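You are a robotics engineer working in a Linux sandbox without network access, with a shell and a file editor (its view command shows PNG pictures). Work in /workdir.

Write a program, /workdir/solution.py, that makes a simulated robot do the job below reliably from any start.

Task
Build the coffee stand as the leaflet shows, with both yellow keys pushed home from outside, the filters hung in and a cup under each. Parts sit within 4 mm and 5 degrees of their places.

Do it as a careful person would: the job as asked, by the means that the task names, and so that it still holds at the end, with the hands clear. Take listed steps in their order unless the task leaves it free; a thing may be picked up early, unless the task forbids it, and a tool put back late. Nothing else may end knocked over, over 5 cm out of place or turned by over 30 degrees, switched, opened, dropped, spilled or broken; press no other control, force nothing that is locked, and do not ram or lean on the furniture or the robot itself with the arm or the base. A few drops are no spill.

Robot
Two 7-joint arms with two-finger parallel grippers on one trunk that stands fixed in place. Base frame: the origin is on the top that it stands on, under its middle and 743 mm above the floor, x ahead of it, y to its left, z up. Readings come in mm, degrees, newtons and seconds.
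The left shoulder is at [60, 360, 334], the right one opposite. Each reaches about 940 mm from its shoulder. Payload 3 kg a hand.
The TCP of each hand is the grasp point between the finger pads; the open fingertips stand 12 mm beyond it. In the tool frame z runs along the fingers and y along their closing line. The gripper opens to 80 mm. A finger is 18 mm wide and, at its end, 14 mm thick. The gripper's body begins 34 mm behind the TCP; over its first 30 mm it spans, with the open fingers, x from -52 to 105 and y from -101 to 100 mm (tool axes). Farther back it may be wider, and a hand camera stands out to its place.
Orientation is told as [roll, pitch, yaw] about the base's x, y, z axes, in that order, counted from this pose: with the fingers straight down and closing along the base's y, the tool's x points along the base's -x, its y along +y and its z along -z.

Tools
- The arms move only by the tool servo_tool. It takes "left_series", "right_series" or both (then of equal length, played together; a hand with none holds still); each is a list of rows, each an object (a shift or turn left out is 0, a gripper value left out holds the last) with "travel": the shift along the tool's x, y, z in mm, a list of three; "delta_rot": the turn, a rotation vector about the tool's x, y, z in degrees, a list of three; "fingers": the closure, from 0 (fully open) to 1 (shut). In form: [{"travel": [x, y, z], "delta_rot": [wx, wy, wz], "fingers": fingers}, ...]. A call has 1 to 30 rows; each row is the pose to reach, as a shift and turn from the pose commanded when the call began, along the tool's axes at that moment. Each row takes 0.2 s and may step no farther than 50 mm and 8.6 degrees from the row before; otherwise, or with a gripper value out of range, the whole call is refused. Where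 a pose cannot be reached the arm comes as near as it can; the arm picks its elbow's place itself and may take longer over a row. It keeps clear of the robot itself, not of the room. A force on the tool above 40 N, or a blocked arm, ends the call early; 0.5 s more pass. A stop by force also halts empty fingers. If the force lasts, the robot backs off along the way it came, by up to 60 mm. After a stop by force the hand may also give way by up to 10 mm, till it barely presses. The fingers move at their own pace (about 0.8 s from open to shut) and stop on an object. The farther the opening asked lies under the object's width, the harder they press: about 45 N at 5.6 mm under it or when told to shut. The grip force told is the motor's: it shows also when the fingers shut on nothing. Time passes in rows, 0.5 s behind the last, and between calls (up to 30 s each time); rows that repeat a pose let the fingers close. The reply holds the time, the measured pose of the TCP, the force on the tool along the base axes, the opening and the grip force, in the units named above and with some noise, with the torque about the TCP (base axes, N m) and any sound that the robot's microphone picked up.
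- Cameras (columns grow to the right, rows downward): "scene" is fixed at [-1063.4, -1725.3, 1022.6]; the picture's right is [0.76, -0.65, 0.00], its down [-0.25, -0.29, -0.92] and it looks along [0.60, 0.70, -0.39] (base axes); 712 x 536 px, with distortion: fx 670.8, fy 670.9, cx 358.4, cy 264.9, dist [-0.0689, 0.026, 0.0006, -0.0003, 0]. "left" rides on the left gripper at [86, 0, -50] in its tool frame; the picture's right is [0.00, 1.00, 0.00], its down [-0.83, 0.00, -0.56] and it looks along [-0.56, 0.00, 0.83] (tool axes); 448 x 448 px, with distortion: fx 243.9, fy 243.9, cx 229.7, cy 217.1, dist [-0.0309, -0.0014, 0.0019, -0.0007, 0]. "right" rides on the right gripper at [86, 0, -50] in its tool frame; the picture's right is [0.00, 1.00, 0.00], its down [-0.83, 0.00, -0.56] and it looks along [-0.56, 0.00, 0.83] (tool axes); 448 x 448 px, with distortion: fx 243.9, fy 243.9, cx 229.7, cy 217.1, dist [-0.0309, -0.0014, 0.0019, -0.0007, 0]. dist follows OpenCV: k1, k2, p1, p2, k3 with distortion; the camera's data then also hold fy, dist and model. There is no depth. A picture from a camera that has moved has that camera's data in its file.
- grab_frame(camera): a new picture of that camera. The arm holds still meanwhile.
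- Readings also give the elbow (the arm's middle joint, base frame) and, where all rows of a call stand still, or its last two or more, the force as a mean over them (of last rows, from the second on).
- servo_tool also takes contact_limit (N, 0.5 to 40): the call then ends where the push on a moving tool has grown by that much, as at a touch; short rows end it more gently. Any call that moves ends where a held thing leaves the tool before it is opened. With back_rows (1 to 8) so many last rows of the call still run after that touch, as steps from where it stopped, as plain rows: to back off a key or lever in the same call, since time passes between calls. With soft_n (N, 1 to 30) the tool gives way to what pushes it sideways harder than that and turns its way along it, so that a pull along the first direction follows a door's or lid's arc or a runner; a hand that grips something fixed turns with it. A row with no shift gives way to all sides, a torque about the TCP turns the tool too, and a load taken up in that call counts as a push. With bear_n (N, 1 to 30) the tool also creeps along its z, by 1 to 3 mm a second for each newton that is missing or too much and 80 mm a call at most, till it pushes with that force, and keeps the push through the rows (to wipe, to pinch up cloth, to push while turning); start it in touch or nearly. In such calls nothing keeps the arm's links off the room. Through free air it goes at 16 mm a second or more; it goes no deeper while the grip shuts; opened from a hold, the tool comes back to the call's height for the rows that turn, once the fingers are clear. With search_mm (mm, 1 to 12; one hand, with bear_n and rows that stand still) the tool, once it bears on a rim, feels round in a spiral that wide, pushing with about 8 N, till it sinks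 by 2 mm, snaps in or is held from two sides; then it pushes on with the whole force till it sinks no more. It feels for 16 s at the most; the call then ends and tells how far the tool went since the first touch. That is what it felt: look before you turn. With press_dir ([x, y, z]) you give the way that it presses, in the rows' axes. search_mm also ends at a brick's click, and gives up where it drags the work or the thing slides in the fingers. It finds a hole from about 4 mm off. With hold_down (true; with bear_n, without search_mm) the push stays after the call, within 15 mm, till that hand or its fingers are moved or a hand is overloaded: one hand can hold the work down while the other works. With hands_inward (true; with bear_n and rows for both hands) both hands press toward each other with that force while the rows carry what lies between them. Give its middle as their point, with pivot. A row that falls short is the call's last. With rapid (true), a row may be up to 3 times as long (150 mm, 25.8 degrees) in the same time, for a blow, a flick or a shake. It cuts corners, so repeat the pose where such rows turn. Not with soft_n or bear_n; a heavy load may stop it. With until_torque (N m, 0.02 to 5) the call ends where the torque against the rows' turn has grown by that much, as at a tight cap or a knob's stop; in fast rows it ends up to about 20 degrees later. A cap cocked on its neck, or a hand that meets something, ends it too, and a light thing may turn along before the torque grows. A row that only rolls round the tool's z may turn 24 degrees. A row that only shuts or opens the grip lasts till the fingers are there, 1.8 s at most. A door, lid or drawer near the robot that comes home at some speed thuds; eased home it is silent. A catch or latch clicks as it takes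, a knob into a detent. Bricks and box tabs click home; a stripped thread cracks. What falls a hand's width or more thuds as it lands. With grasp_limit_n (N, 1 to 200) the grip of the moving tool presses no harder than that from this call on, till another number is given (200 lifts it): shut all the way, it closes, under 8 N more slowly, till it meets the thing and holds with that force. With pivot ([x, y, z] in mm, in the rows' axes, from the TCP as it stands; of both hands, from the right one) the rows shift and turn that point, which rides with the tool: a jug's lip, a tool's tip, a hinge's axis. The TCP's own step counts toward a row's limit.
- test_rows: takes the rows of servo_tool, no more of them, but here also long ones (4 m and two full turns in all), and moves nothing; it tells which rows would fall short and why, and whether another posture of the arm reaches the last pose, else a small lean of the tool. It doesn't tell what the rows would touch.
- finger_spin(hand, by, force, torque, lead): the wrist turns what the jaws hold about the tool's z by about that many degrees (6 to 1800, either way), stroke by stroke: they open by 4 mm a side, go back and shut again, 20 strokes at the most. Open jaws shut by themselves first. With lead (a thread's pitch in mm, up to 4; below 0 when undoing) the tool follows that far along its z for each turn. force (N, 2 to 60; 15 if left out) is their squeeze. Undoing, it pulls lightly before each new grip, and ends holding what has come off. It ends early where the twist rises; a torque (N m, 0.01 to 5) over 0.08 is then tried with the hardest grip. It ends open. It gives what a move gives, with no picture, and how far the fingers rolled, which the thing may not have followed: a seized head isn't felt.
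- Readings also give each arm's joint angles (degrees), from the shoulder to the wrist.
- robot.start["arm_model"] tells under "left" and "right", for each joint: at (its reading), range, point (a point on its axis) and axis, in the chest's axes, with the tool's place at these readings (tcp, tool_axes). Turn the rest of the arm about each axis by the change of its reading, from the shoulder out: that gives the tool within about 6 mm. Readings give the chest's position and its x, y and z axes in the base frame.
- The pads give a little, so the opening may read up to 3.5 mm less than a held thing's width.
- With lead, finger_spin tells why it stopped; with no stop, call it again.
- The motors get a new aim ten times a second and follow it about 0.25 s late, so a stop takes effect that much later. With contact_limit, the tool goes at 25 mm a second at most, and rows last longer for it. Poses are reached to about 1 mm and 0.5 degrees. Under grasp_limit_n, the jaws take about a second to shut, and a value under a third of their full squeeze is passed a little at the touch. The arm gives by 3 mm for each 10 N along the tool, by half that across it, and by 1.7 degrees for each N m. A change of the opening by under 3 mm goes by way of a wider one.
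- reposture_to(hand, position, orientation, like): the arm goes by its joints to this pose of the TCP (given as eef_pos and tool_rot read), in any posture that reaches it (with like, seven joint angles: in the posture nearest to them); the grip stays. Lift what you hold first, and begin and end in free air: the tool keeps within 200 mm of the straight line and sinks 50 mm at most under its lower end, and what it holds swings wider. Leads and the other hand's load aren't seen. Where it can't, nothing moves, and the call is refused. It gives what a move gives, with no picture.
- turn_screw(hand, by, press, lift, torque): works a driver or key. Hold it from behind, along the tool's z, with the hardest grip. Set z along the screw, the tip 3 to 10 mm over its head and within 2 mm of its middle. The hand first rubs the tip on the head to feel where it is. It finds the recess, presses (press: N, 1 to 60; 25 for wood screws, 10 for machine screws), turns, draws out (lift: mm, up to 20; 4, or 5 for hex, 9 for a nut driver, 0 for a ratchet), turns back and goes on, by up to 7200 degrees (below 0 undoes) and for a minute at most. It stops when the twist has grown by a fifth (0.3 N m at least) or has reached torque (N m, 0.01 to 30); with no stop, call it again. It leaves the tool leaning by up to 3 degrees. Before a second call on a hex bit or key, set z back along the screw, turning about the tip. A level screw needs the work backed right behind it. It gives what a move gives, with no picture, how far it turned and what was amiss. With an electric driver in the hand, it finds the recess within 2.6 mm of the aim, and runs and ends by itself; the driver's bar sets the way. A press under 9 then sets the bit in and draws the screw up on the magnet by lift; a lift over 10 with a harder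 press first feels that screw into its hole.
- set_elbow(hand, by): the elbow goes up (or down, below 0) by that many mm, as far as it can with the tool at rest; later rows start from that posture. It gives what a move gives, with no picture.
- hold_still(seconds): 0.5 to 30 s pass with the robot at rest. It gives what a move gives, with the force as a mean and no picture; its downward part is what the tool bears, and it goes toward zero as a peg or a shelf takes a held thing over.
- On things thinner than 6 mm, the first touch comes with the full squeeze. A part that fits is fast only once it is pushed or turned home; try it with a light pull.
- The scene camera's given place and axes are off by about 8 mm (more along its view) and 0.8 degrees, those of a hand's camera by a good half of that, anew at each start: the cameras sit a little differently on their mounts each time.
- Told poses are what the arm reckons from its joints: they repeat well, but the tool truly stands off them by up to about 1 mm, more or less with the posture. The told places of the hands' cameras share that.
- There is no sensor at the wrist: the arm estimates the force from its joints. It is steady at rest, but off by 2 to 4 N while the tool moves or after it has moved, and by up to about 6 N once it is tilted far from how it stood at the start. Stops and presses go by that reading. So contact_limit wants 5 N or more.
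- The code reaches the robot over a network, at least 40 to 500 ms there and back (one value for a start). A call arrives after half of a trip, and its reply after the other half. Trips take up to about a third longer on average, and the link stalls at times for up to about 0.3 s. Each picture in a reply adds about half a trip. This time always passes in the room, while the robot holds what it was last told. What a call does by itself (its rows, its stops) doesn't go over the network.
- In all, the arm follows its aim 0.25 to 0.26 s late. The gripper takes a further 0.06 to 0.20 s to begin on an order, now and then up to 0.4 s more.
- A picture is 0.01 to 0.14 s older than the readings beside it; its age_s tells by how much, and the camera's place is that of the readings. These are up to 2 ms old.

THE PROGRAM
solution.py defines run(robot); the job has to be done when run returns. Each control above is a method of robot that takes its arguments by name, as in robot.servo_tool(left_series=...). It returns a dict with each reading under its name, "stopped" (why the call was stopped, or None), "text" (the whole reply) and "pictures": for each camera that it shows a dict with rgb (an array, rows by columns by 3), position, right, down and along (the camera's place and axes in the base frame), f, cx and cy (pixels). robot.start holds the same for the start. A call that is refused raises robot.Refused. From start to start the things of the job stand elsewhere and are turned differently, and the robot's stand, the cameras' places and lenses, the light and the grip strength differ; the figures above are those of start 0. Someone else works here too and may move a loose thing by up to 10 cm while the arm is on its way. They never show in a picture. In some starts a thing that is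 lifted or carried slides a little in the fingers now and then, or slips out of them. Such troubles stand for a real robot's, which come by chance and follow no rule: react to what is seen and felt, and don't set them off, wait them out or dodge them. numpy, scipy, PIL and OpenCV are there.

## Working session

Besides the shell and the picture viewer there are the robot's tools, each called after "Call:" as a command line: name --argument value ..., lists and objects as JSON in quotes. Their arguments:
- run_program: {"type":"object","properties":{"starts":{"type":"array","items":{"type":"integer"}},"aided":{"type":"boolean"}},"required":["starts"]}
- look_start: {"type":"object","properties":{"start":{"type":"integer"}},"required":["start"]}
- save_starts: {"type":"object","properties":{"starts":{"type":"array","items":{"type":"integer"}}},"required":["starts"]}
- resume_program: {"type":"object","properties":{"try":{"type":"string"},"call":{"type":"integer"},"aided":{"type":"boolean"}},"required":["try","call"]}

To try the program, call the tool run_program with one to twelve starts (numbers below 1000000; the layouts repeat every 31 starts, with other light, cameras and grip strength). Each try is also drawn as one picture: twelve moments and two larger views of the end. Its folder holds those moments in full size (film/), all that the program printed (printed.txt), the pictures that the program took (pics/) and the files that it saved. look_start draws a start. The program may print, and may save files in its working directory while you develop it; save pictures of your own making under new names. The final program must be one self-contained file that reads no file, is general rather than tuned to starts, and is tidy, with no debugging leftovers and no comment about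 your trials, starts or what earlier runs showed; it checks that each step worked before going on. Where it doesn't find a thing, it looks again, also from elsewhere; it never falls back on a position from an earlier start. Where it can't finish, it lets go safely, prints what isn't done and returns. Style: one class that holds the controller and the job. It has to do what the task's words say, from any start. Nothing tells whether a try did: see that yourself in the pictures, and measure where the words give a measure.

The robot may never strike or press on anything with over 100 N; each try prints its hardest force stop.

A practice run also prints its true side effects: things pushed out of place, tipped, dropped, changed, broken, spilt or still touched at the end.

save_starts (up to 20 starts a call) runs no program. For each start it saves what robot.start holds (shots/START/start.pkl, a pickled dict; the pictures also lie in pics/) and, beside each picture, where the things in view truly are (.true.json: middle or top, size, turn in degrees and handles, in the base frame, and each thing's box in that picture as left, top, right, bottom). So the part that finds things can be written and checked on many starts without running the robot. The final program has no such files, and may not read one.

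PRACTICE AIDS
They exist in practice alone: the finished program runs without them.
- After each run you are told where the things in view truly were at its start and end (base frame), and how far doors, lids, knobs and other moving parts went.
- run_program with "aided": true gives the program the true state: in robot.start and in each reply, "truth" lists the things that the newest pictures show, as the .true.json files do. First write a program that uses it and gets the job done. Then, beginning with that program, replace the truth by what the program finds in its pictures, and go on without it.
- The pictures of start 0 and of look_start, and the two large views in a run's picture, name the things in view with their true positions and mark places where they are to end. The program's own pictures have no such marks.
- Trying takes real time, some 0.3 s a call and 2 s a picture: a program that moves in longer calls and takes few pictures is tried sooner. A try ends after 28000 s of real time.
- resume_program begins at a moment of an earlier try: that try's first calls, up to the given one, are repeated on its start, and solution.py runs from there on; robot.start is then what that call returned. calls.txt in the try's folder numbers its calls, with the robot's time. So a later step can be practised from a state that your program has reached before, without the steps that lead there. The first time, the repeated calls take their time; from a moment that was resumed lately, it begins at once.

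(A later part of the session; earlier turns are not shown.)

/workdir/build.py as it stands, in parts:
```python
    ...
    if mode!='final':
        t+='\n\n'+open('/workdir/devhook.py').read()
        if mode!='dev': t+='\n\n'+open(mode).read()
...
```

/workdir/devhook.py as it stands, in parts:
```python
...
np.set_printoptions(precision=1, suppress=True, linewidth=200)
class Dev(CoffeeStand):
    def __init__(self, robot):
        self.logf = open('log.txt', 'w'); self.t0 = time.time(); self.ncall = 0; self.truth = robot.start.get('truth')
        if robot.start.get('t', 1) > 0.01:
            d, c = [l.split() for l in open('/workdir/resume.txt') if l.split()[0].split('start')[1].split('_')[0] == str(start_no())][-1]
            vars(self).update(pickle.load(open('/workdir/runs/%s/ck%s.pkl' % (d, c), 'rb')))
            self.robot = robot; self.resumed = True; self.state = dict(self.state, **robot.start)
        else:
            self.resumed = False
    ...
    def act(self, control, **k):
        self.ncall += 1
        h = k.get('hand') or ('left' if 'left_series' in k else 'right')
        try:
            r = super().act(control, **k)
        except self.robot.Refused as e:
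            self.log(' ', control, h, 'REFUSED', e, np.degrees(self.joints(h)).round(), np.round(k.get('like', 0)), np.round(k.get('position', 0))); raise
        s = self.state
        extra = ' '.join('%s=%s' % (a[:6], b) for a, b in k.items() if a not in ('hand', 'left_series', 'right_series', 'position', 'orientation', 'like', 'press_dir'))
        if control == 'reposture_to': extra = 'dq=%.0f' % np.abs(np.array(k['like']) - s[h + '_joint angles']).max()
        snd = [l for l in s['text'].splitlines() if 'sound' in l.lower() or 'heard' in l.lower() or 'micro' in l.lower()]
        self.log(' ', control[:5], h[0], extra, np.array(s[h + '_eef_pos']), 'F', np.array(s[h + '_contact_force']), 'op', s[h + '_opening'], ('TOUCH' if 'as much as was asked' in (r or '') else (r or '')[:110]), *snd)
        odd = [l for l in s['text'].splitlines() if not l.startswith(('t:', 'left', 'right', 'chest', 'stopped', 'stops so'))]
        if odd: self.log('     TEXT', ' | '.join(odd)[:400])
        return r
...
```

```bash
cd /workdir; cat src/60_plan.py src/90_job.py
```

```text
    # ------------------------------------------------------------------- planning a move

    def hand_room(self, tools, opening, things, floor=0):
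        """The room that the hand has at each pose; a coarse look first spares most of the work."""
        balls = hand_balls(opening)
        rooms = self.room(self.spread(tools, balls[::9]), things, 36, floor)
        close = np.flatnonzero((rooms > 0) & (rooms < 35))
        if len(close):
            rooms[close] = self.room(self.spread(np.array(tools)[close], balls), things, 15, floor)
        return np.minimum(rooms, 15)

    def stroke_room(self, tools, ways, opening, things, floor=0, shares=(0, 0.15, 0.35, 0.65, 1)):
        """The hand's least room on the straight ways that lead to the poses from the given offsets."""
        tools, rooms = np.array(tools), np.full(len(tools), 15.0)
        for share in shares:
            alive = np.flatnonzero(rooms > 0)
            if len(alive):
                poses = tools[alive]
                poses[:, :3, 3] += share * np.broadcast_to(ways, (len(tools), 3))[alive]
                rooms[alive] = np.minimum(rooms[alive], self.hand_room(poses, opening, things, floor))
        return rooms

    @staticmethod
    def sweep_room(points, way, things):
        """The least gap between the things and points that are moved along a way of offsets."""
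        steps = resample([(0, 0, 0), *way], 8)[0]
        return distance_to(things, (points + steps[:, None]).reshape(-1, 3), 12).min()

    def way_out(self, thing, others, movable, up):
        """The way on which a thing comes free, and the things that would be lifted with it."""
        points = points_of(thing)
        if thing.kind == 'key' and thing.pose[2, 3] > SHOULDER_Z:
            return [-36 * thing.pose[:3, 0], -36 * thing.pose[:3, 0] + up / 2], []
        if thing.kind != 'filter':
            return [up / 9, up], [t for t in movable if self.sweep_room(points, [up], [t]) < (3 if t.kind == 'filter' else -1)]
        asides = [up / 9] + [carry(turn('z', yaw), step) for step in ((20, 0, 25), (45, 0, 4)) for yaw in range(0, 360, 30)]
        ways = [[aside, aside * [1, 1, 0] + 1.2 * up] for aside in asides]
        rooms = [min(self.sweep_room(points[::2], way, others), 1.5) - 0.03 * np.hypot(*way[0][:2]) for way in ways]
        return ways[np.argmax(rooms)], []

    def open_grasps(self, thing, grasps, others, movable, way):
        """The grasps that the hand can come in to, each with a cost and the things that are in its way."""
        found = []
        near = [t for t in others if distance_to([t], points_of(thing)[::5], 260).min() < 260]
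        for opening, group in itertools.groupby(sorted(grasps, key=lambda g: g.opening), lambda g: g.opening):
            group = list(group)
            tools = np.array([thing.pose @ g.pose for g in group])
            costs = np.where(self.stroke_room(tools, -HOVER * tools[:, :3, 2], opening, [thing]) > 0.4, 0, np.inf)
            blockers = [[] for _ in group]
            for other in near:
                alive = np.flatnonzero(costs < np.inf)
                if not len(alive):
                    break
                rooms = self.stroke_room(tools[alive], -HOVER * tools[alive, :3, 2], opening, [other], -99)
                for offset in way:
                    shares = np.linspace(0, 1, int(np.linalg.norm(offset) / 30) + 2)[1:]
                    rooms = np.minimum(rooms, self.stroke_room(tools[alive], offset, opening, [other], -99, shares))
                blocked = rooms < (4 if other.kind == 'filter' else 1)
                costs[alive] += np.where(blocked, toll(other) if other in movable else np.inf, 1.5 * ramp(rooms, 12, 1))
                for i in alive[blocked]:
                    blockers[i].append(other)
            found += [Record(grasp=g, cost=g.cost + c, blockers=b) for g, c, b in zip(group, costs, blockers) if c < np.inf]
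        return sorted(found, key=lambda option: option.cost)

    def stroke(self, hand, postures, costs, tools, things):
        """The first posture from which the arm follows a row of tool poses with ease, at its first pose."""
        low, high = self.arms[hand].limits
        for angles in postures[costs < np.inf]:
            found, reached = self.solve(hand, np.array(tools), np.tile(angles, (len(tools), 1)), pull=0, rounds=12)
            if (reached.all() and np.abs(found - angles).max() < 0.9 and np.minimum(found - low, high - found).min() > 0.1
                    and self.arm_room(hand, found, things, PARKED).min() > 6):
                return found[0]
        return None

    def pickups(self, thing, grasps, others, movable, way, effort=FAIR):
        """The ways in which either arm can come to a thing and take it along a way, the best first."""
        grasps = [g for g in grasps if (thing.pose @ g.pose)[2, 2] < (-0.55 if effort < THOROUGH else 0)]
        options = self.open_grasps(thing, grasps, others, movable, way)
        spare = self.chance.permutation(np.arange(15, len(options)))[:effort]
        options = options[:15] + [options[i] for i in spare]
        found = []
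        for hand in HANDS if options else ():
            tools = [thing.pose @ option.grasp.pose for option in options]
            for option, tool, postures, costs in zip(options, tools, *self.postures(hand, tools)):
                if costs[0] < np.inf:
                    stay = [t for t in others if t not in option.blockers]
                    row = [tool @ shift(z=-HOVER), tool, *(moved(tool, w) for w in way)]
                    found.append(Record(thing=thing, hand=hand, grasp=option.grasp, blockers=option.blockers, way=way,
                                        cost=option.cost + costs[0] + self.doubt(hand, thing, option.grasp),
                                        taking=functools.cache(functools.partial(self.stroke, hand, postures, costs, row, stay))))
        return sorted(found, key=lambda pickup: pickup.cost)

    def doubt(self, hand, thing, chosen):
        """A cost for ways that are like those that went wrong before."""
        return sum(0.4 + 1.5 * (gap(chosen.pose, frame)[1] < 20)
                   for other, kind, frame in self.failures if (other, kind) == (hand, thing.kind))

    def liftings(self, thing, others, movable=(), effort=FAIR):
        """The pickups that bring a thing clear of all around it: straight up or, at an arm's foot, outward."""
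        out = min(((self.middle(thing) - arm.points[0]) * [1, 1, 0] for arm in self.arms.values()), key=np.linalg.norm)
        for up in (HOVER * UP, 70 * unit(out) + 55 * UP):
            way, burdens = self.way_out(thing, others, movable, up)
            found = self.pickups(thing, GRASPS[thing.kind](thing.pose[2, :3]), [t for t in others if t not in burdens],
                                 movable, way, effort)
            if np.linalg.norm(out) > 270 or any(pickup.taking() is not None for pickup in found):
                break
        for pickup in found:
            pickup.blockers = burdens + pickup.blockers
            pickup.cost += sum(map(toll, burdens))
        return found

    def moves(self, pickups, goals, others):
        """Yields the ways to set a thing down at one of the goals after one of the pickups, the best first."""
        pairs = [(pickup.cost + goal.cost + 0.5 * (1 + tool[2, 2]), pickup, goal, tool)
                 for goal in goals for pickup in pickups
                 if (tool := goal.pose @ pickup.grasp.pose)[2, 2] < 0.3 and (pickup.grasp.seats or goal.place is None)]
        pairs = (pair for pair in sorted(pairs, key=lambda pair: pair[0]) if pair[1].taking() is not None
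                 and self.hand_room([pair[3]], pair[1].grasp.opening, others, -3)[0] > 0.5)
        for _ in range(12):
            batch, options = list(itertools.islice(pairs, 50)), []
            for hand in HANDS:
                own = [pair for pair in batch if pair[1].hand == hand]
                if own:
                    options += zip(own, *self.postures(hand, [pair[3] for pair in own], [pair[1].taking() for pair in own]))
            for (cost, pickup, goal, tool), postures, costs in sorted(options, key=lambda o: o[0][0] + o[2][0]):
                ways = [*goal.way, -HOVER * tool[:3, 2]]
                if costs[0] == np.inf or self.stroke_room([tool] * len(ways), ways, pickup.grasp.opening, others, -3).min() < 0.5:
                    continue
                setting = self.stroke(pickup.hand, postures, costs, [moved(tool, w) for w in ways] + [tool], others)
                if setting is not None:
                    yield Record(**{**vars(pickup), 'cost': cost + costs[0]}, goal=goal, setting=setting)

    def all(self, kind):
        return [thing for thing in self.things if thing.kind == kind]

    def stand(self):
        """The base's pose, turned so that its y axis points to the front, where the handles go."""
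        base = self.all('base')[0].pose if self.site is None else self.site
        return base if base[:3, 1] @ self.front > 0 else base @ turn('z', 180)

    def seats(self, kind, side, turns=None):
        """Where a thing of a kind may sit in the stand, on one side of its middle."""
        up, out = np.array([0, 0, 1.0]), side * self.stand()[:3, 0]
        if kind == 'upright':
            places = [shift(side * MORTISE_X, 0, BASE_TOP - TENON) @ turn('yz', -90, yaw) for yaw in (0, 180)]
            way = [70 * up, (TENON + 12) * up]
        elif kind == 'board':
            places, way = [shift(z=SHOULDER_Z) @ turn('z', yaw) for yaw in (0, 180)], [85 * up, 50 * up]
        elif kind == 'key':
            places = [turn('z', 90 - 90 * side) @ shift(MORTISE_X + 7, 0, BOARD_TOP) @ turn('z', 180)]
            way = [42 * out + 50 * up, 42 * out + 3 * up]
        else:
            places = [shift(side * SEAT_X, 0, SEAT_Z if kind == 'cup' else BOARD_TOP) @ turn('z', 90 + yaw)
                      for yaw in turns or [0]]
            way = [70 * up, 15 * up] if kind == 'cup' else [125 * up, 60 * up]
        return [spot(self.stand() @ place, way, place=place, side=side, final=not turns) for place in places]

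    def free_seats(self, thing, turns=None):
        """The seats that no other thing of its kind fills; those next to one that is still loose cost more."""
        fellows = [other for other in self.all(thing.kind) if other is not thing]
        taken = [other.seat.side for other in fellows if other.seat]
        seats = [seat for side in sides_of(thing.kind) if side not in taken for seat in self.seats(thing.kind, side, turns)]
        for seat in seats if thing.kind == 'upright' else ():
            seat.cost += 2 * ramp(distance_to(list(filter(self.loose, fellows)), seat.pose[None, :3, 3], 300)[0], 300, 100)
        return seats

    def homes(self):
        """The goals for the rack when it goes back: its own place, or very near it."""
        home = self.all('rack')[0].pose if self.rack_home is None else self.rack_home
        others = [t for t in self.things if t.kind != 'rack' and not self.loose(t)]
        offsets = [(0, 0, 0)] + [carry(turn('z', way), (far, 0, 0)) for far in (16, 34) for way in range(0, 360, 60)]
        homes = [spot(moved(home, offset) @ turn('z', yaw), LOWERING, np.linalg.norm(offset) / 10 + abs(yaw) / 8, final=True)
                 for offset in offsets for yaw in (0, -14, 14)]
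        return [goal for goal in homes if distance_to(others, points_of(part('rack', goal.pose)), 5).min() > 3]

    def built(self, kinds):
        """The stand's parts of these kinds, as they will sit."""
        return [part(kind, self.stand() if kind == 'base' else self.seats(kind, side)[0].pose)
                for kind in kinds for side in sides_of(kind)]

    @staticmethod
    def loose(thing):
        return thing.kind in ASIDE and thing.seat is None

    def chart_table(self, views):
        """Notes which points lie well within the table's top; returns nooks where a thing may lie unnoticed."""
        xs, ys = (np.arange(low - 100, high + 100, 20) for low, high in TABLE)
        points = lattice(xs, ys, [0])
        bare, seen = np.zeros(len(points)), np.zeros(len(points))
        for view in views:
            shown = self.in_sight(view, points, self.things)
            bare[shown] += self.sample(self.colour(view, 'plain'), self.project(view, points[shown]))
            seen += shown
        nearest, robot = distance_to(self.found(), points, 300), distance_to(self.all('trunk'), points, 90)
        top = (((bare > 0.7 * seen) | (nearest < 60) | (robot < 90)) & (nearest < 300)).reshape(len(xs), -1).astype(np.uint8)
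        if not len(self.top):
            self.top = points[cv2.erode(top, np.ones((7, 7)), borderValue=0).ravel() > 0, :2]
        within = cv2.erode(cv2.morphologyEx(top, cv2.MORPH_CLOSE, np.ones((7, 7))), np.ones((5, 5)), borderValue=0)
        doubt = np.exp(-bare / 2) * (nearest > 4) * (robot > 10) * (points[:, 0] > 40)
        doubt, nooks = cv2.GaussianBlur(within * doubt.reshape(top.shape), (0, 0), 1.5).ravel(), []
        for _ in range(4):
            nooks.append(points[np.argmax(doubt)] + 20 * UP)
            doubt[np.linalg.norm(points - nooks[-1], axis=1) < 180] = 0
        return nooks

    def rests(self, thing, clear_of, count):
        """Places on the table, as goals, where a thing is in nobody's way and easy to take up again."""
        kind, ways, tries = thing.kind, ways_to_lay(thing), 20000
        reserved = self.built(STEPS[:1]) + ([part('rack', self.rack_home)] if self.rack_home is not None and kind != 'rack' else [])
        if self.site is not None:
            reserved.append(part('base', blend(self.all('base')[0].pose, self.site, 0.5)))
        places = self.top[self.chance.integers(len(self.top), size=tries)] + self.chance.uniform(-8, 8, (tries, 2))
        lyings, yaws = self.chance.integers(len(ways), size=tries), self.chance.uniform(0, 360, tries)
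        if kind in ('rack', 'board'):       # as a rule, a small shift makes room enough
            places[::3] = self.chance.normal(self.middle(thing)[:2], 120, places[::3].shape)
            yaws[::3] = self.chance.normal(heading(thing.pose), 20, yaws[::3].shape)
        frames = np.tile(np.eye(4), (tries, 1, 1))
        frames[:, :3, :3], frames[:, :2, 3] = Rotation.from_rotvec(np.outer(yaws, UP), degrees=True).as_matrix(), places
        afters = frames @ np.array([way.after for way in ways])[lyings]
        points = self.spread(afters, load_points(kind)[::len(load_points(kind)) // 64])[..., :3]
        cells = np.round((points[..., :2] - self.top[0]) / 20) @ [1000, 1]
        fits = np.flatnonzero(np.isin(cells, np.round((self.top - self.top[0]) / 20) @ [1000, 1]).all(1))
        needs = [(self.besides(thing), 45 if kind == 'filter' else 22), (reserved, 45)]
        needs += [([other], min(20 + 15 * thing.shifts, 50) + 85 * (other.kind != 'stroke')) for other in clear_of]
        for step, (things, need) in itertools.product((8, 1), needs):
            probes = points[fits[:tries if step > 1 else 1500], ::step]
            fits = fits[:len(probes)][(distance_to(things, probes.reshape(-1, 3), need + 1) > need).reshape(probes.shape[:2]).all(1)]
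        crowding = self.all('rack') if kind != 'rack' and any(map(self.loose, self.all('upright'))) else []
        gaps, spare, leeway = (distance_to(things, points[fits].reshape(-1, 3), 230).reshape(-1, points.shape[1]).min(1)
                               for things in (self.besides(thing), reserved, crowding))
        outward = places[fits, None] - [arm.points[0, :2] for arm in self.arms.values()]
        reach = np.linalg.norm(outward, axis=2)
        costs = (ramp(gaps, 110, 20) + ramp(spare, 130, 45) + ramp(leeway, 230, 130) + ramp(reach.min(1), 560, 720)
                 + np.linalg.norm(places[fits] - self.middle(thing)[:2], axis=1) / (200 if kind == 'rack' else 700))
        ranks = costs + 2 * ramp(reach.min(1), 360, 220) + ramp(reach.max(1), 700, 900) * (kind != 'rack')
        if kind == 'upright':       # it is stood up most easily when its head points away from an arm
            ranks += 2 * ramp(((unit(outward) * afters[fits, None, :2, 0]).sum(2) * (np.abs(reach - 500) < 180)).max(1), 0.9, 0.3)
        best = np.argsort(ranks + self.chance.uniform(0, 0.7, len(fits)))[:count]
        return [spot(frames[i] @ ways[lyings[i]].pose, LOWERING, cost + ways[lyings[i]].cost, after=afters[i])
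                for i, cost in zip(fits[best], costs[best])]

    def later_world(self, thing):
        """The other things as they will be when a thing's turn has come."""
        earlier = STEPS[:(*STEPS, 'rack').index(thing.kind)]
        return [t for t in self.besides(thing) if t.kind not in earlier] + self.built(earlier)

    def onward(self, thing, rest):
        """What it will cost to bring a thing from a rest to its place, when its turn has come."""
        others = self.later_world(thing)
        pickups = self.liftings(part(thing.kind, rest.after), others, effort=BRIEF)
        seats = self.homes() if thing.kind == 'rack' else [s for s in self.free_seats(thing) if rest.side in (None, s.side)]
        move = next(self.moves(pickups, seats, others), None)
        if move:
            return min(move.cost, 15)
        if thing.kind == 'filter' and rest.place is None and (move := next(self.moves(pickups, self.free_seats(thing, ASKEW), others), None)):
            return min(move.cost + DETOUR, 15)
        return 15 if any(pickup.taking() is not None for pickup in pickups) else 25

    def detour(self, thing, pickups, rests):
        """The best move to one of the rests, counting the way on from there."""
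        best, tried = None, []
        for move in self.moves(pickups, rests, self.besides(thing)):
            if move.goal not in tried:
                tried.append(move.goal)
                onward = self.onward(thing, move.goal)
                move.cost += DETOUR + onward
                best = move if best is None or move.cost < best.cost else best
                if len(tried) > 14 or (len(tried) > 2 and best.cost < move.cost - onward + 7):
                    break
        return best

    def move_aside(self, thing, pickups, keep=()):
        """The best move to a rest on the table; where the handiest rests don't serve, many more are weighed."""
        best = None
        for count in (45, 600) if any(pickup.taking() is not None for pickup in pickups) else ():
            move = self.detour(thing, pickups, self.rests(thing, keep, count))
            best = min(filter(None, (best, move)), key=lambda m: m.cost, default=None)
            if best and best.cost < pickups[0].cost + DETOUR + 15:
                break
        return best

    def best_move(self, thing, pickups, goals, keep):
        """The cheapest move to one of the goals, straight or by way of a rest; with no goals, to a rest."""
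        move = next(self.moves(pickups, goals, self.besides(thing)), None)
        if move is None and goals and thing.kind == 'filter' and thing.seat is None:
            move = self.detour(thing, pickups, self.free_seats(thing, ASKEW))
        if move is None or (move.cost > pickups[0].cost + 6 and thing.kind != 'filter'):
            move = min(filter(None, (move, self.move_aside(thing, pickups, keep))), key=lambda m: m.cost, default=None)
        return move

    def next_move(self, thing, goals=(), keep=()):
        """The next move toward bringing a thing to one of the goals, or else out of the way of `keep`."""
        others = self.besides(thing)
        movable = [t for t in others if self.loose(t) and t not in keep]
        for effort in (FAIR, THOROUGH):
            pickups = self.liftings(thing, others, movable, effort)
            while move := pickups and self.best_move(thing, pickups, goals, keep):
                if not move.blockers:
                    return move
                blocker = min(move.blockers, key=lambda t: t.kind != 'filter')
                strokes = [part('stroke', moved(thing.pose @ move.grasp.pose, offset)) for offset in (0, move.way[-1])]
                if first := self.next_move(blocker, (), [*keep, thing, *strokes]):
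                    return Record(**{**vars(first), 'cost': move.cost})
                movable.remove(blocker)
                pickups = [pickup for pickup in pickups if blocker not in pickup.blockers]
        return None

    def choose_site(self):
        """A pose for the base at which both its ends are in easy reach; None if it may stay."""
        base = self.all('base')[0]
        fixed = [t for t in self.besides(base) if not self.loose(t)]
        shoulders = np.array([arm.points[0, :2] for arm in self.arms.values()])
        square = np.clip(-heading(base.pose) % 180 - 90, -24, 24)
        options = []
        for x, y, spin in lattice(np.arange(-120, 260, 12), np.arange(-180, 260, 12), (0, square / 2, square)):
            site = moved(base.pose, (x, y, 0)) @ turn('z', spin)
            reach = np.linalg.norm(carry(site, [(s * 186, 0, 0) for s in SIDES])[:, None, :2] - shoulders, axis=2)
            cramp = 12 * ramp(reach.min(), 305, 250) + 6 * ramp(reach.max(), 780, 900) + abs(square - spin) / 20
            options.append((cramp + np.hypot(x, y) / 150 + bool(x or y or spin), site))
        best, least = None, np.inf
        for cost, site in sorted(options, key=lambda option: option[0])[:400]:
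            if cost < least:
                cost += 12 * ramp(distance_to(fixed, carry(site, BASE_RIM), 200).min(), 125, 45)
                cost += sum(ASIDE.get(t.kind, np.inf) for t in self.swept(site)) / 2
                best, least = (site, cost) if cost < least else (best, least)
        return best if best is not None and max(gap(best, base.pose)) > 1 else None

    def swept(self, site):
        """The things that the base would hit on its way to a site."""
        base = self.all('base')[0]
        shares = np.linspace(0, 1, int(max(gap(base.pose, site)) / 10) + 2)
        points = np.vstack([carry(blend(base.pose, site, share), BASE_RIM) for share in shares])
        return [t for t in self.besides(base)
                if distance_to([t], points, 12).min() < min(distance_to([t], points[:len(BASE_RIM)], 12).min() - 1, 8)]

    def hemmed_in(self, thing):
        """Whether the parts that come before a thing will make it hard to take from where it lies."""
        later = self.later_world(thing)
        stand = [t for t in later if t not in self.things]
        if distance_to(stand, points_of(thing), 150).min() > 140:
            return False
        costs = [next((p.cost for p in self.liftings(thing, things, [t for t in self.things if self.loose(t)], BRIEF)
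                       if p.grasp.seats and p.taking() is not None), np.inf)
                 for things in (later, [t for t in later if t not in stand])]
        return costs[0] >= costs[1] + 2

    # ----------------------------------------------------------------------------- the job

    def base_move(self):
        """The next move toward having the base at its site, with room around it; None once that is so."""
        base = self.all('base')[0]
        if not self.sited:
            self.site, self.sited = self.choose_site(), True
        blockers = [] if self.site is None else self.swept(self.site)
        later = (t for t in self.found() if t.kind in STEPS[2:] and not t.seat and not t.shifts)
        for thing in itertools.chain(blockers, filter(self.hemmed_in, later)):
            if move := self.next_move(thing):
                return move
        if self.site is None:
            return None
        others = self.besides(base)
        pickups = self.pickups(base, GRASPS['base'](UP), others, list(filter(self.loose, others)), [(self.site - base.pose)[:3, 3]])
        for pickup in [] if blockers else (p for p in pickups if p.taking() is not None):
            if not pickup.blockers:
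                return Record(**vars(pickup), goal=spot(self.site, []))
            if move := self.next_move(pickup.blockers[0], (), [base]):
                return move
        raise Setback('the base cannot be brought within reach')

    def part_move(self, kind):
        """The next move toward having the parts of a kind in their places; None once they are."""
        todo = [t for t in self.all(kind) if not (t.seat and t.seat.final)]
        seats = self.built(STEPS[:1] + (kind,))
        strays = [t for t in self.found() if todo and self.loose(t) and points_of(t)[:, 2].max() > 28
                  and distance_to(seats, points_of(t), 3).min() < 2]
        for thing in (t for t in strays if t.kind != kind):
            if move := self.next_move(thing):
                return move
        first = [t for t in todo if t.seat or t in strays]
        moves = [self.next_move(t, self.free_seats(t)) for t in first or todo]
        if todo and not any(moves):
            for thing in todo:
                thing.sure = False
            raise Setback(f'no way to put a {kind} in its place')
        return min(filter(None, moves), key=lambda move: move.cost * (-1 if kind == 'upright' else 1), default=None)

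    def pinch_move(self):
        """The way to squeeze home a key that is in its tenon; None once both are home."""
        for key in (key for key in self.all('key') if not key.checked):
            pickups = self.pickups(key, pinches(), self.besides(key), [], [UP])
            if pickup := next((p for p in pickups if p.taking() is not None), None):
                return Record(**vars(pickup), goal=None)
        return None

    def rack_astray(self):
        return any(np.any(np.greater(gap(rack.pose, self.rack_home), (42, 22)))
                   for rack in self.all('rack') if self.rack_home is not None)

    def rack_move(self):
        """The next move toward having the rack back at its place; None once it is."""
        if not self.rack_astray():
            return None
        if move := self.next_move(self.all('rack')[0], self.homes()):
            return move
        raise Setback('no way to put the rack back')

    def step_move(self, kind):
        """The next move of one of the leaflet's steps; None once that step is done."""
        if self.missing(kind):
            self.take_stock()
        if self.missing(kind):
            raise Setback(f'a {kind} is nowhere to be seen')
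        if kind == 'base':
            return None if any(thing.seat for thing in self.things) else self.base_move()
        return self.part_move(kind) or (self.pinch_move() if kind == 'key' else None)

    def advance(self):
        """Does the next thing that is to be done; tells whether there was one."""
        if not self.found():
            self.take_stock()
        self.make_sure()
        if move := next(filter(None, map(self.step_move, STEPS)), None) or self.rack_move():
            self.perform(move)
        return bool(move) or not self.review()

    def review(self):
        """Looks over the finished stand; tells whether all its parts are seen in their seats."""
        views = list(itertools.islice(self.inspect(carry(self.stand(), (0, 0, 170)), 330), 4))
        self.reviews += 1
        for thing in (t for t in self.things if t.seat):
            thing.sure = self.sits(thing, views) or thing.seen < 40 or thing.kind not in ('key', 'filter')
            thing.pose = self.stand() @ thing.seat.place
        return all(thing.sure for thing in self.things) or self.reviews > 2

    def undone(self):
        """What is left of the job, in words."""
        done = [t.kind for t in self.found() if t.seat and t.seat.final and (t.checked or t.kind != 'key')]
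        left = [f'{LOOKS[kind].count - done.count(kind)} x {kind}' for kind in STEPS[1:] if done.count(kind) < LOOKS[kind].count]
        return left + ['the rack is not back in its place'] * self.rack_astray()

    def empty_hands(self):
        for hand in HANDS:
            if self.held[hand]:
                self.put_away(hand)

    def persist(self, step, patience):
        """Repeats a step till it tells that nothing is left to do, or too much has gone wrong."""
        for _ in range(5 * patience):
            self.checkpoint()  #DEV
            try:
                self.empty_hands()
                if not step():
                    return
            except Exception as setback:
                self.note('SETBACK', setback if type(setback) is Setback else __import__('traceback').format_exc())  #DEV
                patience -= 1
                if not patience:
                    return print('Giving up:', setback)

    def tidy(self):
        """Does the next thing toward leaving the place in order; tells whether there was one."""
        self.make_sure()
        if move := self.rack_move():
            self.perform(move)
        return bool(move)

    def withdraw(self):
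        for hand in HANDS:
            self.travel(hand, PARKED)

    def build(self):
        """Does the job, or as much of it as can be done, and leaves both hands empty and clear."""
        self.persist(self.advance, 25)
        self.persist(self.tidy, 4)
        self.persist(self.withdraw, 3)
        print('Not done: ' + ', '.join(self.undone()) if self.undone() else 'The coffee stand is built.')


def run(robot):
    CoffeeStand(robot).build()
```

```bash
cd /workdir; cat src/80_look.py src/85_hands.py
```

```text
    # ---------------------------------------------------------------------- looking around

    def survey(self):
        """Views of the whole table, taken from above all that may stand on it."""
        known, views = self.things, []
        self.things = known + [part('clutter', np.eye(4))]
        try:
            for hand, eye, pitch, yaw in SURVEY:
                tool = pose(eye) @ turn('yz', pitch, yaw) @ DOWN @ pose(-MOUNT[:3, 3])
                postures, costs = self.postures(hand, [tool])
                with contextlib.suppress(Setback):
                    self.go(hand, postures[0, 0], 80)
                    views.append(self.look(hand))
        finally:
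            self.things = known
        return views

    def inspect(self, point, distance=300):
        """Yields views of a point from sides that are open, each from another direction."""
        eyes = [pose(point) @ turn('zyz', roll, slant, around) @ DOWN @ shift(z=-distance)
                for slant, step in ((8, 120), (25, 45), (42, 45)) for around in range(0, 360, step)
                for roll in range(0, 360, 60)]
        tools = np.array([eye @ inverse(MOUNT) for eye in eyes])
        tools = tools[(tools[:, 2, 2] < -0.7) & (self.hand_room(tools, 80, self.things) > 14)]
        options = []
        for hand in HANDS if len(tools) else ():
            postures, costs = (each[:, 0] for each in self.postures(hand, tools))
            fine = (costs < np.inf) & (self.arm_room(hand, postures, self.things, PARKED) > 15)
            for tool, posture, cost in zip(tools[fine], postures[fine], costs[fine]):
                eye = (tool @ MOUNT)[:3, 3]
                hidden = distance_to(self.things, np.linspace(point, eye, 30)[6:], 15).min() < 12
                options.append(Record(hand=hand, posture=posture, way=unit(eye - point), cost=cost + 4 * hidden))
        for _ in range(min(len(options), 9)):
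            options.sort(key=lambda o: -o.cost - 0.5 * np.abs(o.posture - self.joints(o.hand)).max())
            best = options.pop()
            try:
                self.go(best.hand, best.posture, 80)
            except Setback:
                continue
            yield self.look(best.hand)
            for option in options:
                option.cost += 4 * ramp(option.way @ best.way, 0.8, 0.98)

    def glance(self, hand, offset):
        """A view from a little to the side of where the hand is, if there is room for that."""
        here, things = self.tool(hand), self.besides(self.held[hand])
        tools = np.array([here @ pose(np.multiply(offset, side)) for side in SIDES])
        postures, reached = self.solve(hand, tools, np.tile(self.joints(hand), (2, 1)), pull=0, rounds=12)
        rooms = reached * np.minimum(self.hand_room(tools, self.opening(hand), things), self.arm_room(hand, postures, things))
        if rooms.max() < 10:
            return []
        self.slide(hand, tools[np.argmax(rooms)])
        view = self.look(hand)
        self.slide(hand, here)
        return [view]

    def confirm(self, thing, views, freedom=None, spread=8):
        """Refits a thing to the views; tells whether they show it near where it was thought to be."""
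        freedom, before = LOOKS[thing.kind].freedom if freedom is None else freedom, thing.pose
        self.fit([thing], views, freedom, (2, 2, 2))
        best, thing.pose = copy.copy(thing), before
        self.refit(thing, views, freedom, spread)
        if thing.match > best.match + 0.04:
            best = copy.copy(thing)
        if thing.kind == 'cup' and not self.holder(thing):
            thing.pose = best.pose
            ratings = self.handle_ratings(thing, views)
            if ratings.max() > max(ratings[0] + 3, 5):
                thing.pose = thing.pose @ turn('z', 2 * np.argmax(ratings))
                self.fit([thing], views, freedom, (2, 2))
                best = copy.copy(thing)
        self.note('confirm', thing.kind, round(float(best.match), 2), int(best.seen), np.round(gap(before, best.pose), 1))  #DEV
        shown = best.match >= LOOKS[thing.kind].least and points_of(best)[:, 2].min() > -6
        thing.pose, thing.match, thing.seen = best.pose if shown else before, best.match, best.seen
        return shown

    def stand_seen(self, views, kinds=('base', 'board')):
        """The stand's pose as the views show it, which evens out the arm's own error; None if it has moved."""
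        frame = [t for t in self.things if t.kind in kinds and (t.seat or t.kind == 'base')]
        known, stand = [thing.pose for thing in frame], self.stand()
        self.fit(frame, views, FIRM, joined=True)
        change = frame[0].pose @ inverse(known[0])
        for thing, placed in zip(frame, known):
            thing.pose = placed
        seen = sum(thing.seen for thing in frame)
        self.note('stand', [(t.kind[:2], round(float(t.match), 2), int(t.seen)) for t in frame], (change @ stand - stand)[:2, 3], round(gap(change, np.eye(4))[1], 1))  #DEV
        if seen > 60 and sum(thing.match * (thing.seen + 15) for thing in frame) < 0.3 * seen:
            self.all('base')[0].sure = False
            return None
        self.all('base')[0].sure &= bool(gap(change @ stand, stand)[0] < 2.5)
        return change @ stand if seen > 30 else stand

    def sits(self, thing, views):
        """Whether the views show a part in its seat; roughly will do where it is brought home by feel."""
        stand = self.stand_seen(views)
        seat = thing.pose = (self.stand() if stand is None else stand) @ thing.seat.place
        loose_key = thing.kind == 'key' and not thing.checked
        shown = self.confirm(thing, views, FREE, 12 if loose_key else 4)
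        distance, angle = np.linalg.norm(self.middle(thing) - self.middle(part(thing.kind, seat))), gap(thing.pose, seat)[1]
        self.note('sits', thing.kind, shown, round(distance, 1), round(angle, 1))  #DEV
        by_feel = loose_key or thing.kind in ('upright', 'board') or not thing.seat.final
        fine = shown and distance < (16 if loose_key else 7 if by_feel else 3.5) and angle < (10 if by_feel else 3.7)
        if fine or not shown:
            thing.pose = self.stand() @ thing.seat.place
        return fine

    def stays(self, thing, views):
        """Whether the views clearly show a thing about where it was thought to be."""
        if thing.seat:
            return self.sits(thing, views) and thing.seen > 50
        return self.confirm(thing, views, spread=14) and plain(thing) and self.credible(thing, views)

    def recognise(self, thing, views, area):
        """Whether the views show a thing where it was, or else anywhere in an area; it is put there."""
        if self.stays(thing, views):
            return True
        seat, self.things = thing.seat, self.besides(thing)
        found = [thing] if seat and plain(thing) else self.detect(thing.kind, views, 1, area, fallen=True)
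        self.things.append(thing)
        for again in found:
            thing.pose, thing.match = again.pose, again.match
            if seat and np.any(np.greater(gap(thing.pose, self.stand() @ seat.place), (3.5, 3.7))):
                thing.seat = None
        return bool(found) or bool(seat and self.has_colour(thing, views))

    def seek(self, thing):
        """Finds a thing that may have moved, from more and more sides; if not, it is forgotten. Returns the views."""
        place, before, views = self.middle(thing), thing.pose, []
        thing.sure, thing.checked, shown = True, False, False
        for distance, reach in ((300, 190), (430, 400)):
            views += itertools.islice(self.inspect(place, distance), 3)
            thing.pose = before
            if shown := self.recognise(thing, views, [(x - reach, x + reach) for x in place[:2]]):
                break
        if shown and np.linalg.norm(self.middle(thing) - place) > 150:
            views += itertools.islice(self.inspect(self.middle(thing)), 2)
            shown = self.recognise(thing, views, [(x - 120, x + 120) for x in self.middle(thing)[:2]])
        self.note('seek', thing.kind, shown, self.middle(thing), thing.pose[2, :3], round(float(thing.match), 2), bool(thing.seat))  #DEV
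        if thing.kind in ('base', 'rack'):      # they look the same from both sides
            thing.pose = thing.pose @ turn('z', 180 * (gap(thing.pose, before)[1] > 90))
        if not shown:
            self.things = self.besides(thing)
        elif thing.kind == 'base':
            self.sited &= gap(thing.pose, before)[0] < 25
            for inside in (t for t in self.things if t.seat):
                inside.pose = self.stand() @ inside.seat.place
        return views

    def make_sure(self):
        """Looks for all the things that may have moved."""
        views = []
        for thing in sorted(self.found(), key=lambda t: (t.kind != 'base', bool(t.seat), t.match)):
            if not thing.sure:
                thing.sure = True
                if thing.kind == 'base' or not (views and self.stays(thing, views)):
                    views = self.seek(thing)

    def take_stock(self):
        """Looks over the whole table for the things that aren't known yet, and then into its nooks."""
        views = self.survey()
        if not self.table_tint:
            self.calibrate(views)
        for fallen, kind in itertools.product((False, True), LOOKS):
            self.things += self.detect(kind, views, self.missing(kind), fallen=fallen) if self.missing(kind) else []
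        for leaflet in self.all('leaflet'):
            self.all('beyond')[0].pose = shift(min(self.middle(leaflet)[0] + 115, 765))
        nooks = self.chart_table(views)
        self.note('stock', [(t.kind, self.middle(t).round(), round(float(t.match), 2)) for t in self.found()], nooks)  #DEV
        for kind in filter(self.missing, LOOKS):
            hints = self.spots(LOOKS[kind].colour, views, TABLE) if kind in ('key', 'filter') else []
            hints = [hint for hint in hints if distance_to(self.all(kind), hint[None], 20)[0] > 15]
            for place in hints[:2] + nooks:
                if self.missing(kind):
                    self.note('look around', kind, place)  #DEV
                    near = list(itertools.islice(self.inspect(place), 3))
                    self.things += self.detect(kind, near, self.missing(kind), [(x - 190, x + 190) for x in place[:2]], True)

    # ------------------------------------------------------------- taking and setting down

    def reach_in(self, hand, tool, opening, width, beyond=0):
        """Comes in to a pose by feel and shuts the fingers there; backs off if they don't find that width."""
        try:
            self.glide(hand, tool @ shift(z=-40), 80)
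            if self.feel(hand, tool @ shift(z=beyond)) > 3 + beyond:
                raise Setback('the hand met something on its way in')
            if self.set_fingers(hand, 0):
                self.set_fingers(hand, 0)
            if abs(self.opening(hand) + 1 - width) > max(3, width / 14):
                raise Setback('the fingers did not find what they were to hold')
        except Setback:
            self.back_off(hand, opening, tool)
            raise

    def back_off(self, hand, opening, tool):
        """Opens the fingers, and draws the hand back from a pose."""
        self.set_fingers(hand, opening)
        if gap(self.tool(hand), tool)[0] < 20:
            self.slide(hand, self.tool(hand) @ shift(z=-25), 40)
        self.slide(hand, tool @ shift(z=-HOVER))

    def take(self, move):
        """Looks at a thing from close by and closes the fingers on it; tells whether it still lay as planned."""
        hand, thing, chosen = move.hand, move.thing, move.grasp
        self.go(hand, move.taking(), chosen.opening)
        planned, views = thing.pose, [self.look(hand)]
        if thing.kind == 'filter':
            views += self.glance(hand, (0, 45, 0))
        thing.sure = self.confirm(thing, views)
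        tool = thing.pose @ chosen.pose
        if not thing.sure or np.any(np.greater(gap(planned @ chosen.pose, tool), (7, 7))):
            return False
        thing.sure = False
        self.reach_in(hand, tool, chosen.opening, chosen.width, 3 if thing.kind == 'base' else 0)
        for other in self.all('filter'):
            other.sure &= other is not thing and distance_to([thing], points_of(other), 3).min() > 2.5 or bool(other.seat)
        thing.in_hand, thing.seat, thing.checked = inverse(chosen.pose), None, False
        self.held[hand], self.grip[hand] = thing, self.opening(hand)
        return True

    def lift(self, move):
        hand, start = move.hand, self.tool(move.hand)
        try:
            self.feel(hand, moved(start, move.way[0]), 25)
        finally:
            self.slide(hand, moved(start, move.way[-1]), 80)

    def check_hold(self, hand):
        """Sees how the held thing sits in the fingers; it may have slid down and swung. Returns the view."""
        thing, view, tool = self.held[hand], self.look(hand), self.tool(hand)
        freedom, looks = GRIPPED if thing.kind == 'filter' else HELD, LOOKS[thing.kind]
        expected = thing.pose  #DEV
        self.confirm(thing, [view], SLID if thing.kind == 'key' else freedom)
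        if thing.match < looks.held and thing.seen > 30:
            best, down = copy.copy(thing), tool[2, 1] * tool[:3, 1] - UP
            for drop, swing in itertools.product((0, 8, 16), sorted(range(-60, 61, 12), key=abs)):
                thing.pose = moved(tool @ turn('y', swing) @ thing.in_hand, drop * down)
                self.refit(thing, [view], freedom, 12)
                if thing.match > max(best.match + 0.06, looks.least + 0.05) and thing.seen > best.seen / 2:
                    best = copy.copy(thing)
            thing.pose, thing.match = best.pose, best.match
            self.note('!! in-hand search', round(float(best.match), 2), np.round(gap(best.pose, expected), 1))  #DEV
        thing.in_hand = inverse(tool) @ thing.pose
        return view

    def bring(self, hand, placed):
        """The tool's pose that puts the held thing at a pose."""
        return placed @ inverse(self.held[hand].in_hand)

    def release(self, hand, opening):
        self.held[hand] = None
        self.back_off(hand, opening, self.tool(hand))

    def press(self, hand, direction, force, **options):
        """Pushes along a direction with a force for a moment."""
        along = (direction @ self.tool(hand)[:3, :3]).tolist()
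        self.act('servo_tool', **{hand + '_series': [{}] * 5}, bear_n=force, press_dir=along, **options)

    def aim(self, move):
        """Looks at the held thing and at the stand; returns the pose that the thing is to reach."""
        view = self.check_hold(move.hand)
        if np.any(np.greater(gap(inverse(move.thing.in_hand), move.grasp.pose), (14, 14))):
            raise Setback(f'the {move.thing.kind} has slid in the fingers')
        if move.goal.place is None:
            return move.goal.pose
        stand = self.stand_seen([view], STEPS[:4] if move.thing.kind == 'key' else ('base', 'board'))
        if stand is None:
            raise Setback('the stand is not where it was')
        return stand @ move.goal.place

    def short_of(self, hand, placed, direction):
        """How far the held thing still has to go along a direction."""
        return (self.middle(part(self.held[hand].kind, placed)) - self.middle(self.held[hand])) @ direction

    def sink(self, hand, placed, limit, depth, places=AROUND):
        """Lowers the held thing by feel, at place after place, till it comes within `depth` of its seat."""
        for attempt, offset in enumerate(places):
            aimed = moved(placed, self.stand()[:3, :2] @ offset)
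            if attempt:
                self.slide(hand, moved(self.tool(hand), 6 * UP), 30)
                self.slide(hand, self.bring(hand, moved(aimed, self.short_of(hand, placed, -UP) * UP)), 30)
            self.feel(hand, self.bring(hand, moved(aimed, -4 * UP)), limit)
            self.note('sink short', np.round(offset, 1), self.short_of(hand, placed, -UP))  #DEV
            if self.short_of(hand, placed, -UP) < depth:
                return
        raise Setback(f'the {self.held[hand].kind} does not go in')

    def plug(self, hand, placed):
        """Feels a tenon into its mortise, or the board onto its tenons, and pushes it home."""
        self.sink(hand, placed, 10, (TENON if self.held[hand].kind == 'upright' else 38) - 6)
        self.press(hand, -UP, 20)
        if self.short_of(hand, placed, -UP) > 3.5:
            self.press(hand, -UP, 25, search_mm=3)
        self.note('plug short after press', self.short_of(hand, placed, -UP), (self.held[hand].pose - placed)[:3, 3])  #DEV
        if self.short_of(hand, placed, -UP) > 3.5:
            raise Setback(f'the {self.held[hand].kind} does not go home')

    def thread(self, hand, placed, out):
        """Feels for the board with a key's shank, and slides the key along it into the tenon.

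        A key that sticks on its way is let go for a moment, so that it can settle.
        """
        self.feel(hand, self.bring(hand, moved(placed, out - 5 * UP)), 6)
        level = self.held[hand].pose[2, 3] - placed[2, 3] + 0.5
        self.slide(hand, self.bring(hand, moved(placed, out + level * UP)))
        home = self.bring(hand, moved(placed, level * UP))
        short = self.feel(hand, home, 9)
        self.note('key level', level, 'short', short)  #DEV
        if 6 < short < 20:
            self.set_fingers(hand, 21)
            self.set_fingers(hand, 0)
            short = self.feel(hand, home, 9)
            self.note('key short again', short)  #DEV
        if short > 12:
            raise Setback('the key does not go in')

    def lay(self, hand, placed):
        """Lowers the held thing till it rests."""
        short = self.feel(hand, self.bring(hand, moved(placed, -5 * UP)), 6) - 5
        self.note('down short', short)  #DEV
        if short > 8:
            raise Setback(f'something is in the way of the {self.held[hand].kind}')

    def set_down(self, move):
        """Brings the held thing to its goal, lets go, and sees how it stands."""
        hand, thing, goal = move.hand, move.thing, move.goal
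        self.go(hand, move.setting)
        above, near = goal.way
        placed, start = self.aim(move), self.tool(hand)
        try:
            self.glide(hand, self.bring(hand, moved(placed, above)), 60)
            self.glide(hand, self.bring(hand, moved(placed, near)), 60)
            if goal.place is not None:
                placed = self.aim(move)
                self.glide(hand, self.bring(hand, moved(placed, near)), 60)
            if goal.place is None or thing.kind == 'cup':
                self.lay(hand, placed)
            elif thing.kind == 'filter':
                self.sink(hand, placed, 6, 8, AROUND[:13])
            elif thing.kind == 'key':
                self.thread(hand, placed, near * [1, 1, 0])
            else:
                self.plug(hand, placed)
        except Setback:
            if self.held[hand] and self.short_of(hand, moved(placed, near), unit(near)) > 2:
                self.slide(hand, moved(self.tool(hand), self.short_of(hand, moved(placed, near), unit(near)) * unit(near)), 30)
            self.slide(hand, start, 60)
            raise
        self.release(hand, move.grasp.opening)
        views = [self.look(hand)]
        if goal.place is None:
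            thing.pose, thing.shifts = goal.after, thing.shifts + 1
            thing.sure = self.confirm(thing, views) and plain(thing) and np.all(np.less(gap(thing.pose, goal.after), (12, 10)))
        else:
            thing.seat, thing.pose = goal, placed
            thing.sure = self.sits(thing, views)
        self.note('set', thing.kind, thing.sure, np.round(gap(thing.pose, placed), 1))  #DEV

    def change_plan(self, move, goals):
        """A new move for the thing in the hand, as it is held now: to one of the goals, or else to a rest."""
        held = Record(**{**vars(move.grasp), 'pose': inverse(move.thing.in_hand)})
        pickup = Record(thing=move.thing, hand=move.hand, grasp=held, blockers=[], cost=0,
                        taking=lambda: self.joints(move.hand))
        return next(self.moves([pickup], goals, self.besides(move.thing)), None) or self.move_aside(move.thing, [pickup])

    def put_away(self, hand):
        """Lowers the held thing, just as it is held, over the clearest spot near by, and lets go."""
        thing, tool = self.held[hand], self.tool(hand)
        load, others = points_of(thing), self.besides(thing)
        offsets = lattice(*[np.arange(-200, 201, 40)] * 2, [-load[:, 2].min()])
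        tools = np.array([moved(tool, offset) for offset in offsets])
        rooms = self.room(self.spread([pose(o) for o in offsets], load), others, 60, -99) + self.hand_room(tools, 80, others, -99)
        on_top = np.linalg.norm(self.middle(thing)[:2] + offsets[:, None, :2] - self.top, axis=2).min(1) < 20
        reached = self.solve(hand, tools, np.tile(self.joints(hand), (len(tools), 1)), pull=0, rounds=20)[1]
        best = np.argmax(rooms + 100 * on_top + 50 * reached - np.linalg.norm(offsets[:, :2], axis=1) / 20)
        self.feel(hand, moved(tool, offsets[best] * [1, 1, 0]), 10)
        self.feel(hand, moved(self.tool(hand), (offsets[best, 2] - 20) * UP), 8)
        self.release(hand, 80)
        thing.sure = False

    def deliver(self, move):
        """Sets the held thing down; where that fails, it tries again, and then looks for a rest."""
        hand, goal = move.hand, move.goal
        for attempt in range(5):
            try:
                return self.set_down(move)
            except Setback as setback:
                if not self.held[hand]:
                    raise
                self.note('SETBACK holding', setback)  #DEV
            again = attempt < 2 and self.all('base')[0].sure and (goal.final or goal.place is not None)
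            self.failures += [(hand, move.thing.kind, move.grasp.pose)] * (attempt == 2)
            if not (move := self.change_plan(move, [goal] if again else [])):
                break
        self.put_away(hand)
        raise Setback('a thing could not be set down where it should be')

    def shift_base(self, move):
        """Carries the base just over the table to its site."""
        hand, base, start, site = move.hand, move.thing, move.thing.pose, self.site
        self.sited = False
        try:
            self.slide(hand, moved(self.tool(hand), 9 * UP), 15)
            for share in np.linspace(0, 1, int(gap(start, site)[0] / 120) + 2)[1:]:
                if self.slide(hand, self.bring(hand, moved(blend(start, site, share), 9 * UP)), 22):
                    raise Setback('the base was stopped on its way')
            self.feel(hand, self.bring(hand, moved(site, -2 * UP)), 12)
            self.sited = True
        finally:
            self.release(hand, move.grasp.opening)
            base.pose, self.site = pose(base.pose[:3, 3] * [1, 1, 0]) @ turn('z', heading(base.pose)), None

    def pinch(self, move):
        """Squeezes a key's head against its tenon; the fingers' opening tells that it is home."""
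        hand, key, chosen = move.hand, move.thing, move.grasp
        self.go(hand, move.taking(), chosen.opening)
        stand = self.stand_seen([self.look(hand)], STEPS[:4])
        if stand is None:
            raise Setback('the stand is not where it was')
        tool, key.sure = stand @ key.seat.place @ chosen.pose, False
        self.reach_in(hand, tool, chosen.opening, chosen.width)
        key.sure = key.checked = self.opening(hand) < chosen.width + 1.2
        self.back_off(hand, chosen.opening, tool)
        if not key.checked:
            raise Setback('the key does not go home')

    def perform(self, move):
        thing = move.thing
        self.note('MOVE', thing.kind, move.hand, *(('to', move.goal.side, move.goal.final, move.goal.pose[:3, 3]) if move.goal else ['pinch']), 'cost', round(move.cost, 1), 'w', move.grasp.width)  #DEV
        try:
            if move.goal is None:
                self.pinch(move)
            elif not self.take(move):
                self.note('replan')  #DEV
            elif thing.kind == 'base':
                self.shift_base(move)
            else:
                if thing.kind == 'rack' and self.rack_home is None:
                    self.rack_home = thing.pose
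                self.lift(move)
                self.deliver(move)
        except Setback:
            self.failures.append((move.hand, thing.kind, move.grasp.pose))
            raise
```

```bash
cd /workdir; cat lg2.sh lg.sh ed.py pk.py; cat all5.sh; ls runs | grep ^020; python3 - <<'E'
from ed import *
s=open('devhook.py').read()
s=s.replace("""        self.ncall += 1
        h = k.get('hand')""","""        self.ncall += 1
        if self.ncall > LIMIT: raise SystemExit('DEV LIMIT')
        h = k.get('hand')""").replace("class Dev(","LIMIT = 1500\nclass Dev(")
open('devhook.py','w').write(s)
E
```

```text
bash lg.sh $1 | awk '{k=$0; sub(/^\[[^]]*\]/,"",k); if(k!=p) print; p=k}' | grep -v "stock\|in-hand search\|seek base True" | awk '/SETBACK no way/{n++; if(n>2) next} /seek/{if(n>2) next} {print}' | sed 's/ [0-9]*s\]/]/; s/None False/rest/; s/  */ /g' | cut -c1-${2:-100}
# bash lg.sh RUN [from to] : digest of a log; with from/to all lines of those calls
f=runs/$1/log.txt
if [ -n "$2" ]; then grep -v "TEXT stops so" $f | awk -v a=$2 -v b=$3 '{n=substr($1,2)+0} n>=a&&n<=b' | sed 's/ r[0-9]*\]/]/; s/stopped in row.*TOUCH.*/TOUCH/' | cut -c1-${4:-170}
else grep -E "MOVE|SETBACK|seek|!!|replan|look around|Error|stock" $f | sed 's/ r[0-9]*\]/]/' | cut -c1-130; fi
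def _p(f): return '/workdir/src/'+f+('' if f.endswith('.py') else '.py')
def sub(f,a,b,new):
    f=_p(f); t=open(f).read(); i=t.index(a); j=t.index(b,i+1) if b else len(t); open(f,'w').write(t[:i]+new+t[j:])
def rep(f,a,b):
    f=_p(f); t=open(f).read(); assert t.count(a)==1,(f,a,t.count(a)); open(f,'w').write(t.replace(a,b))
"""pk.py RUN CALL .. : plan view of checkpoints"""
from t22 import *
import plan2d
def last(run): return max(int(f.split('ck')[-1][:-4]) for f in glob.glob(f'runs/{run}/ck*.pkl'))
if __name__=='__main__':
    a=sys.argv[1:]; ims=[plan2d.draw(ck(r,int(c) or last(r)).things,r+' '+c,.55) for r,c in zip(a[::2],a[1::2])]
    cv2.imwrite('v/m.png',np.hstack(ims))
export OMP_NUM_THREADS=1 OPENBLAS_NUM_THREADS=1; (python3 t5.py $(seq 0 15) > v/o1.txt & sleep 2; python3 t5.py $(seq 16 30) > v/o2.txt; wait); cat v/o1.txt v/o2.txt | awk 'NF>2'
020_start31
020_start34
020_start36
020_start37
020_start39
020_start41
020_start42
020_start45
020_start46
020_start47
020_start71
020_start82
```

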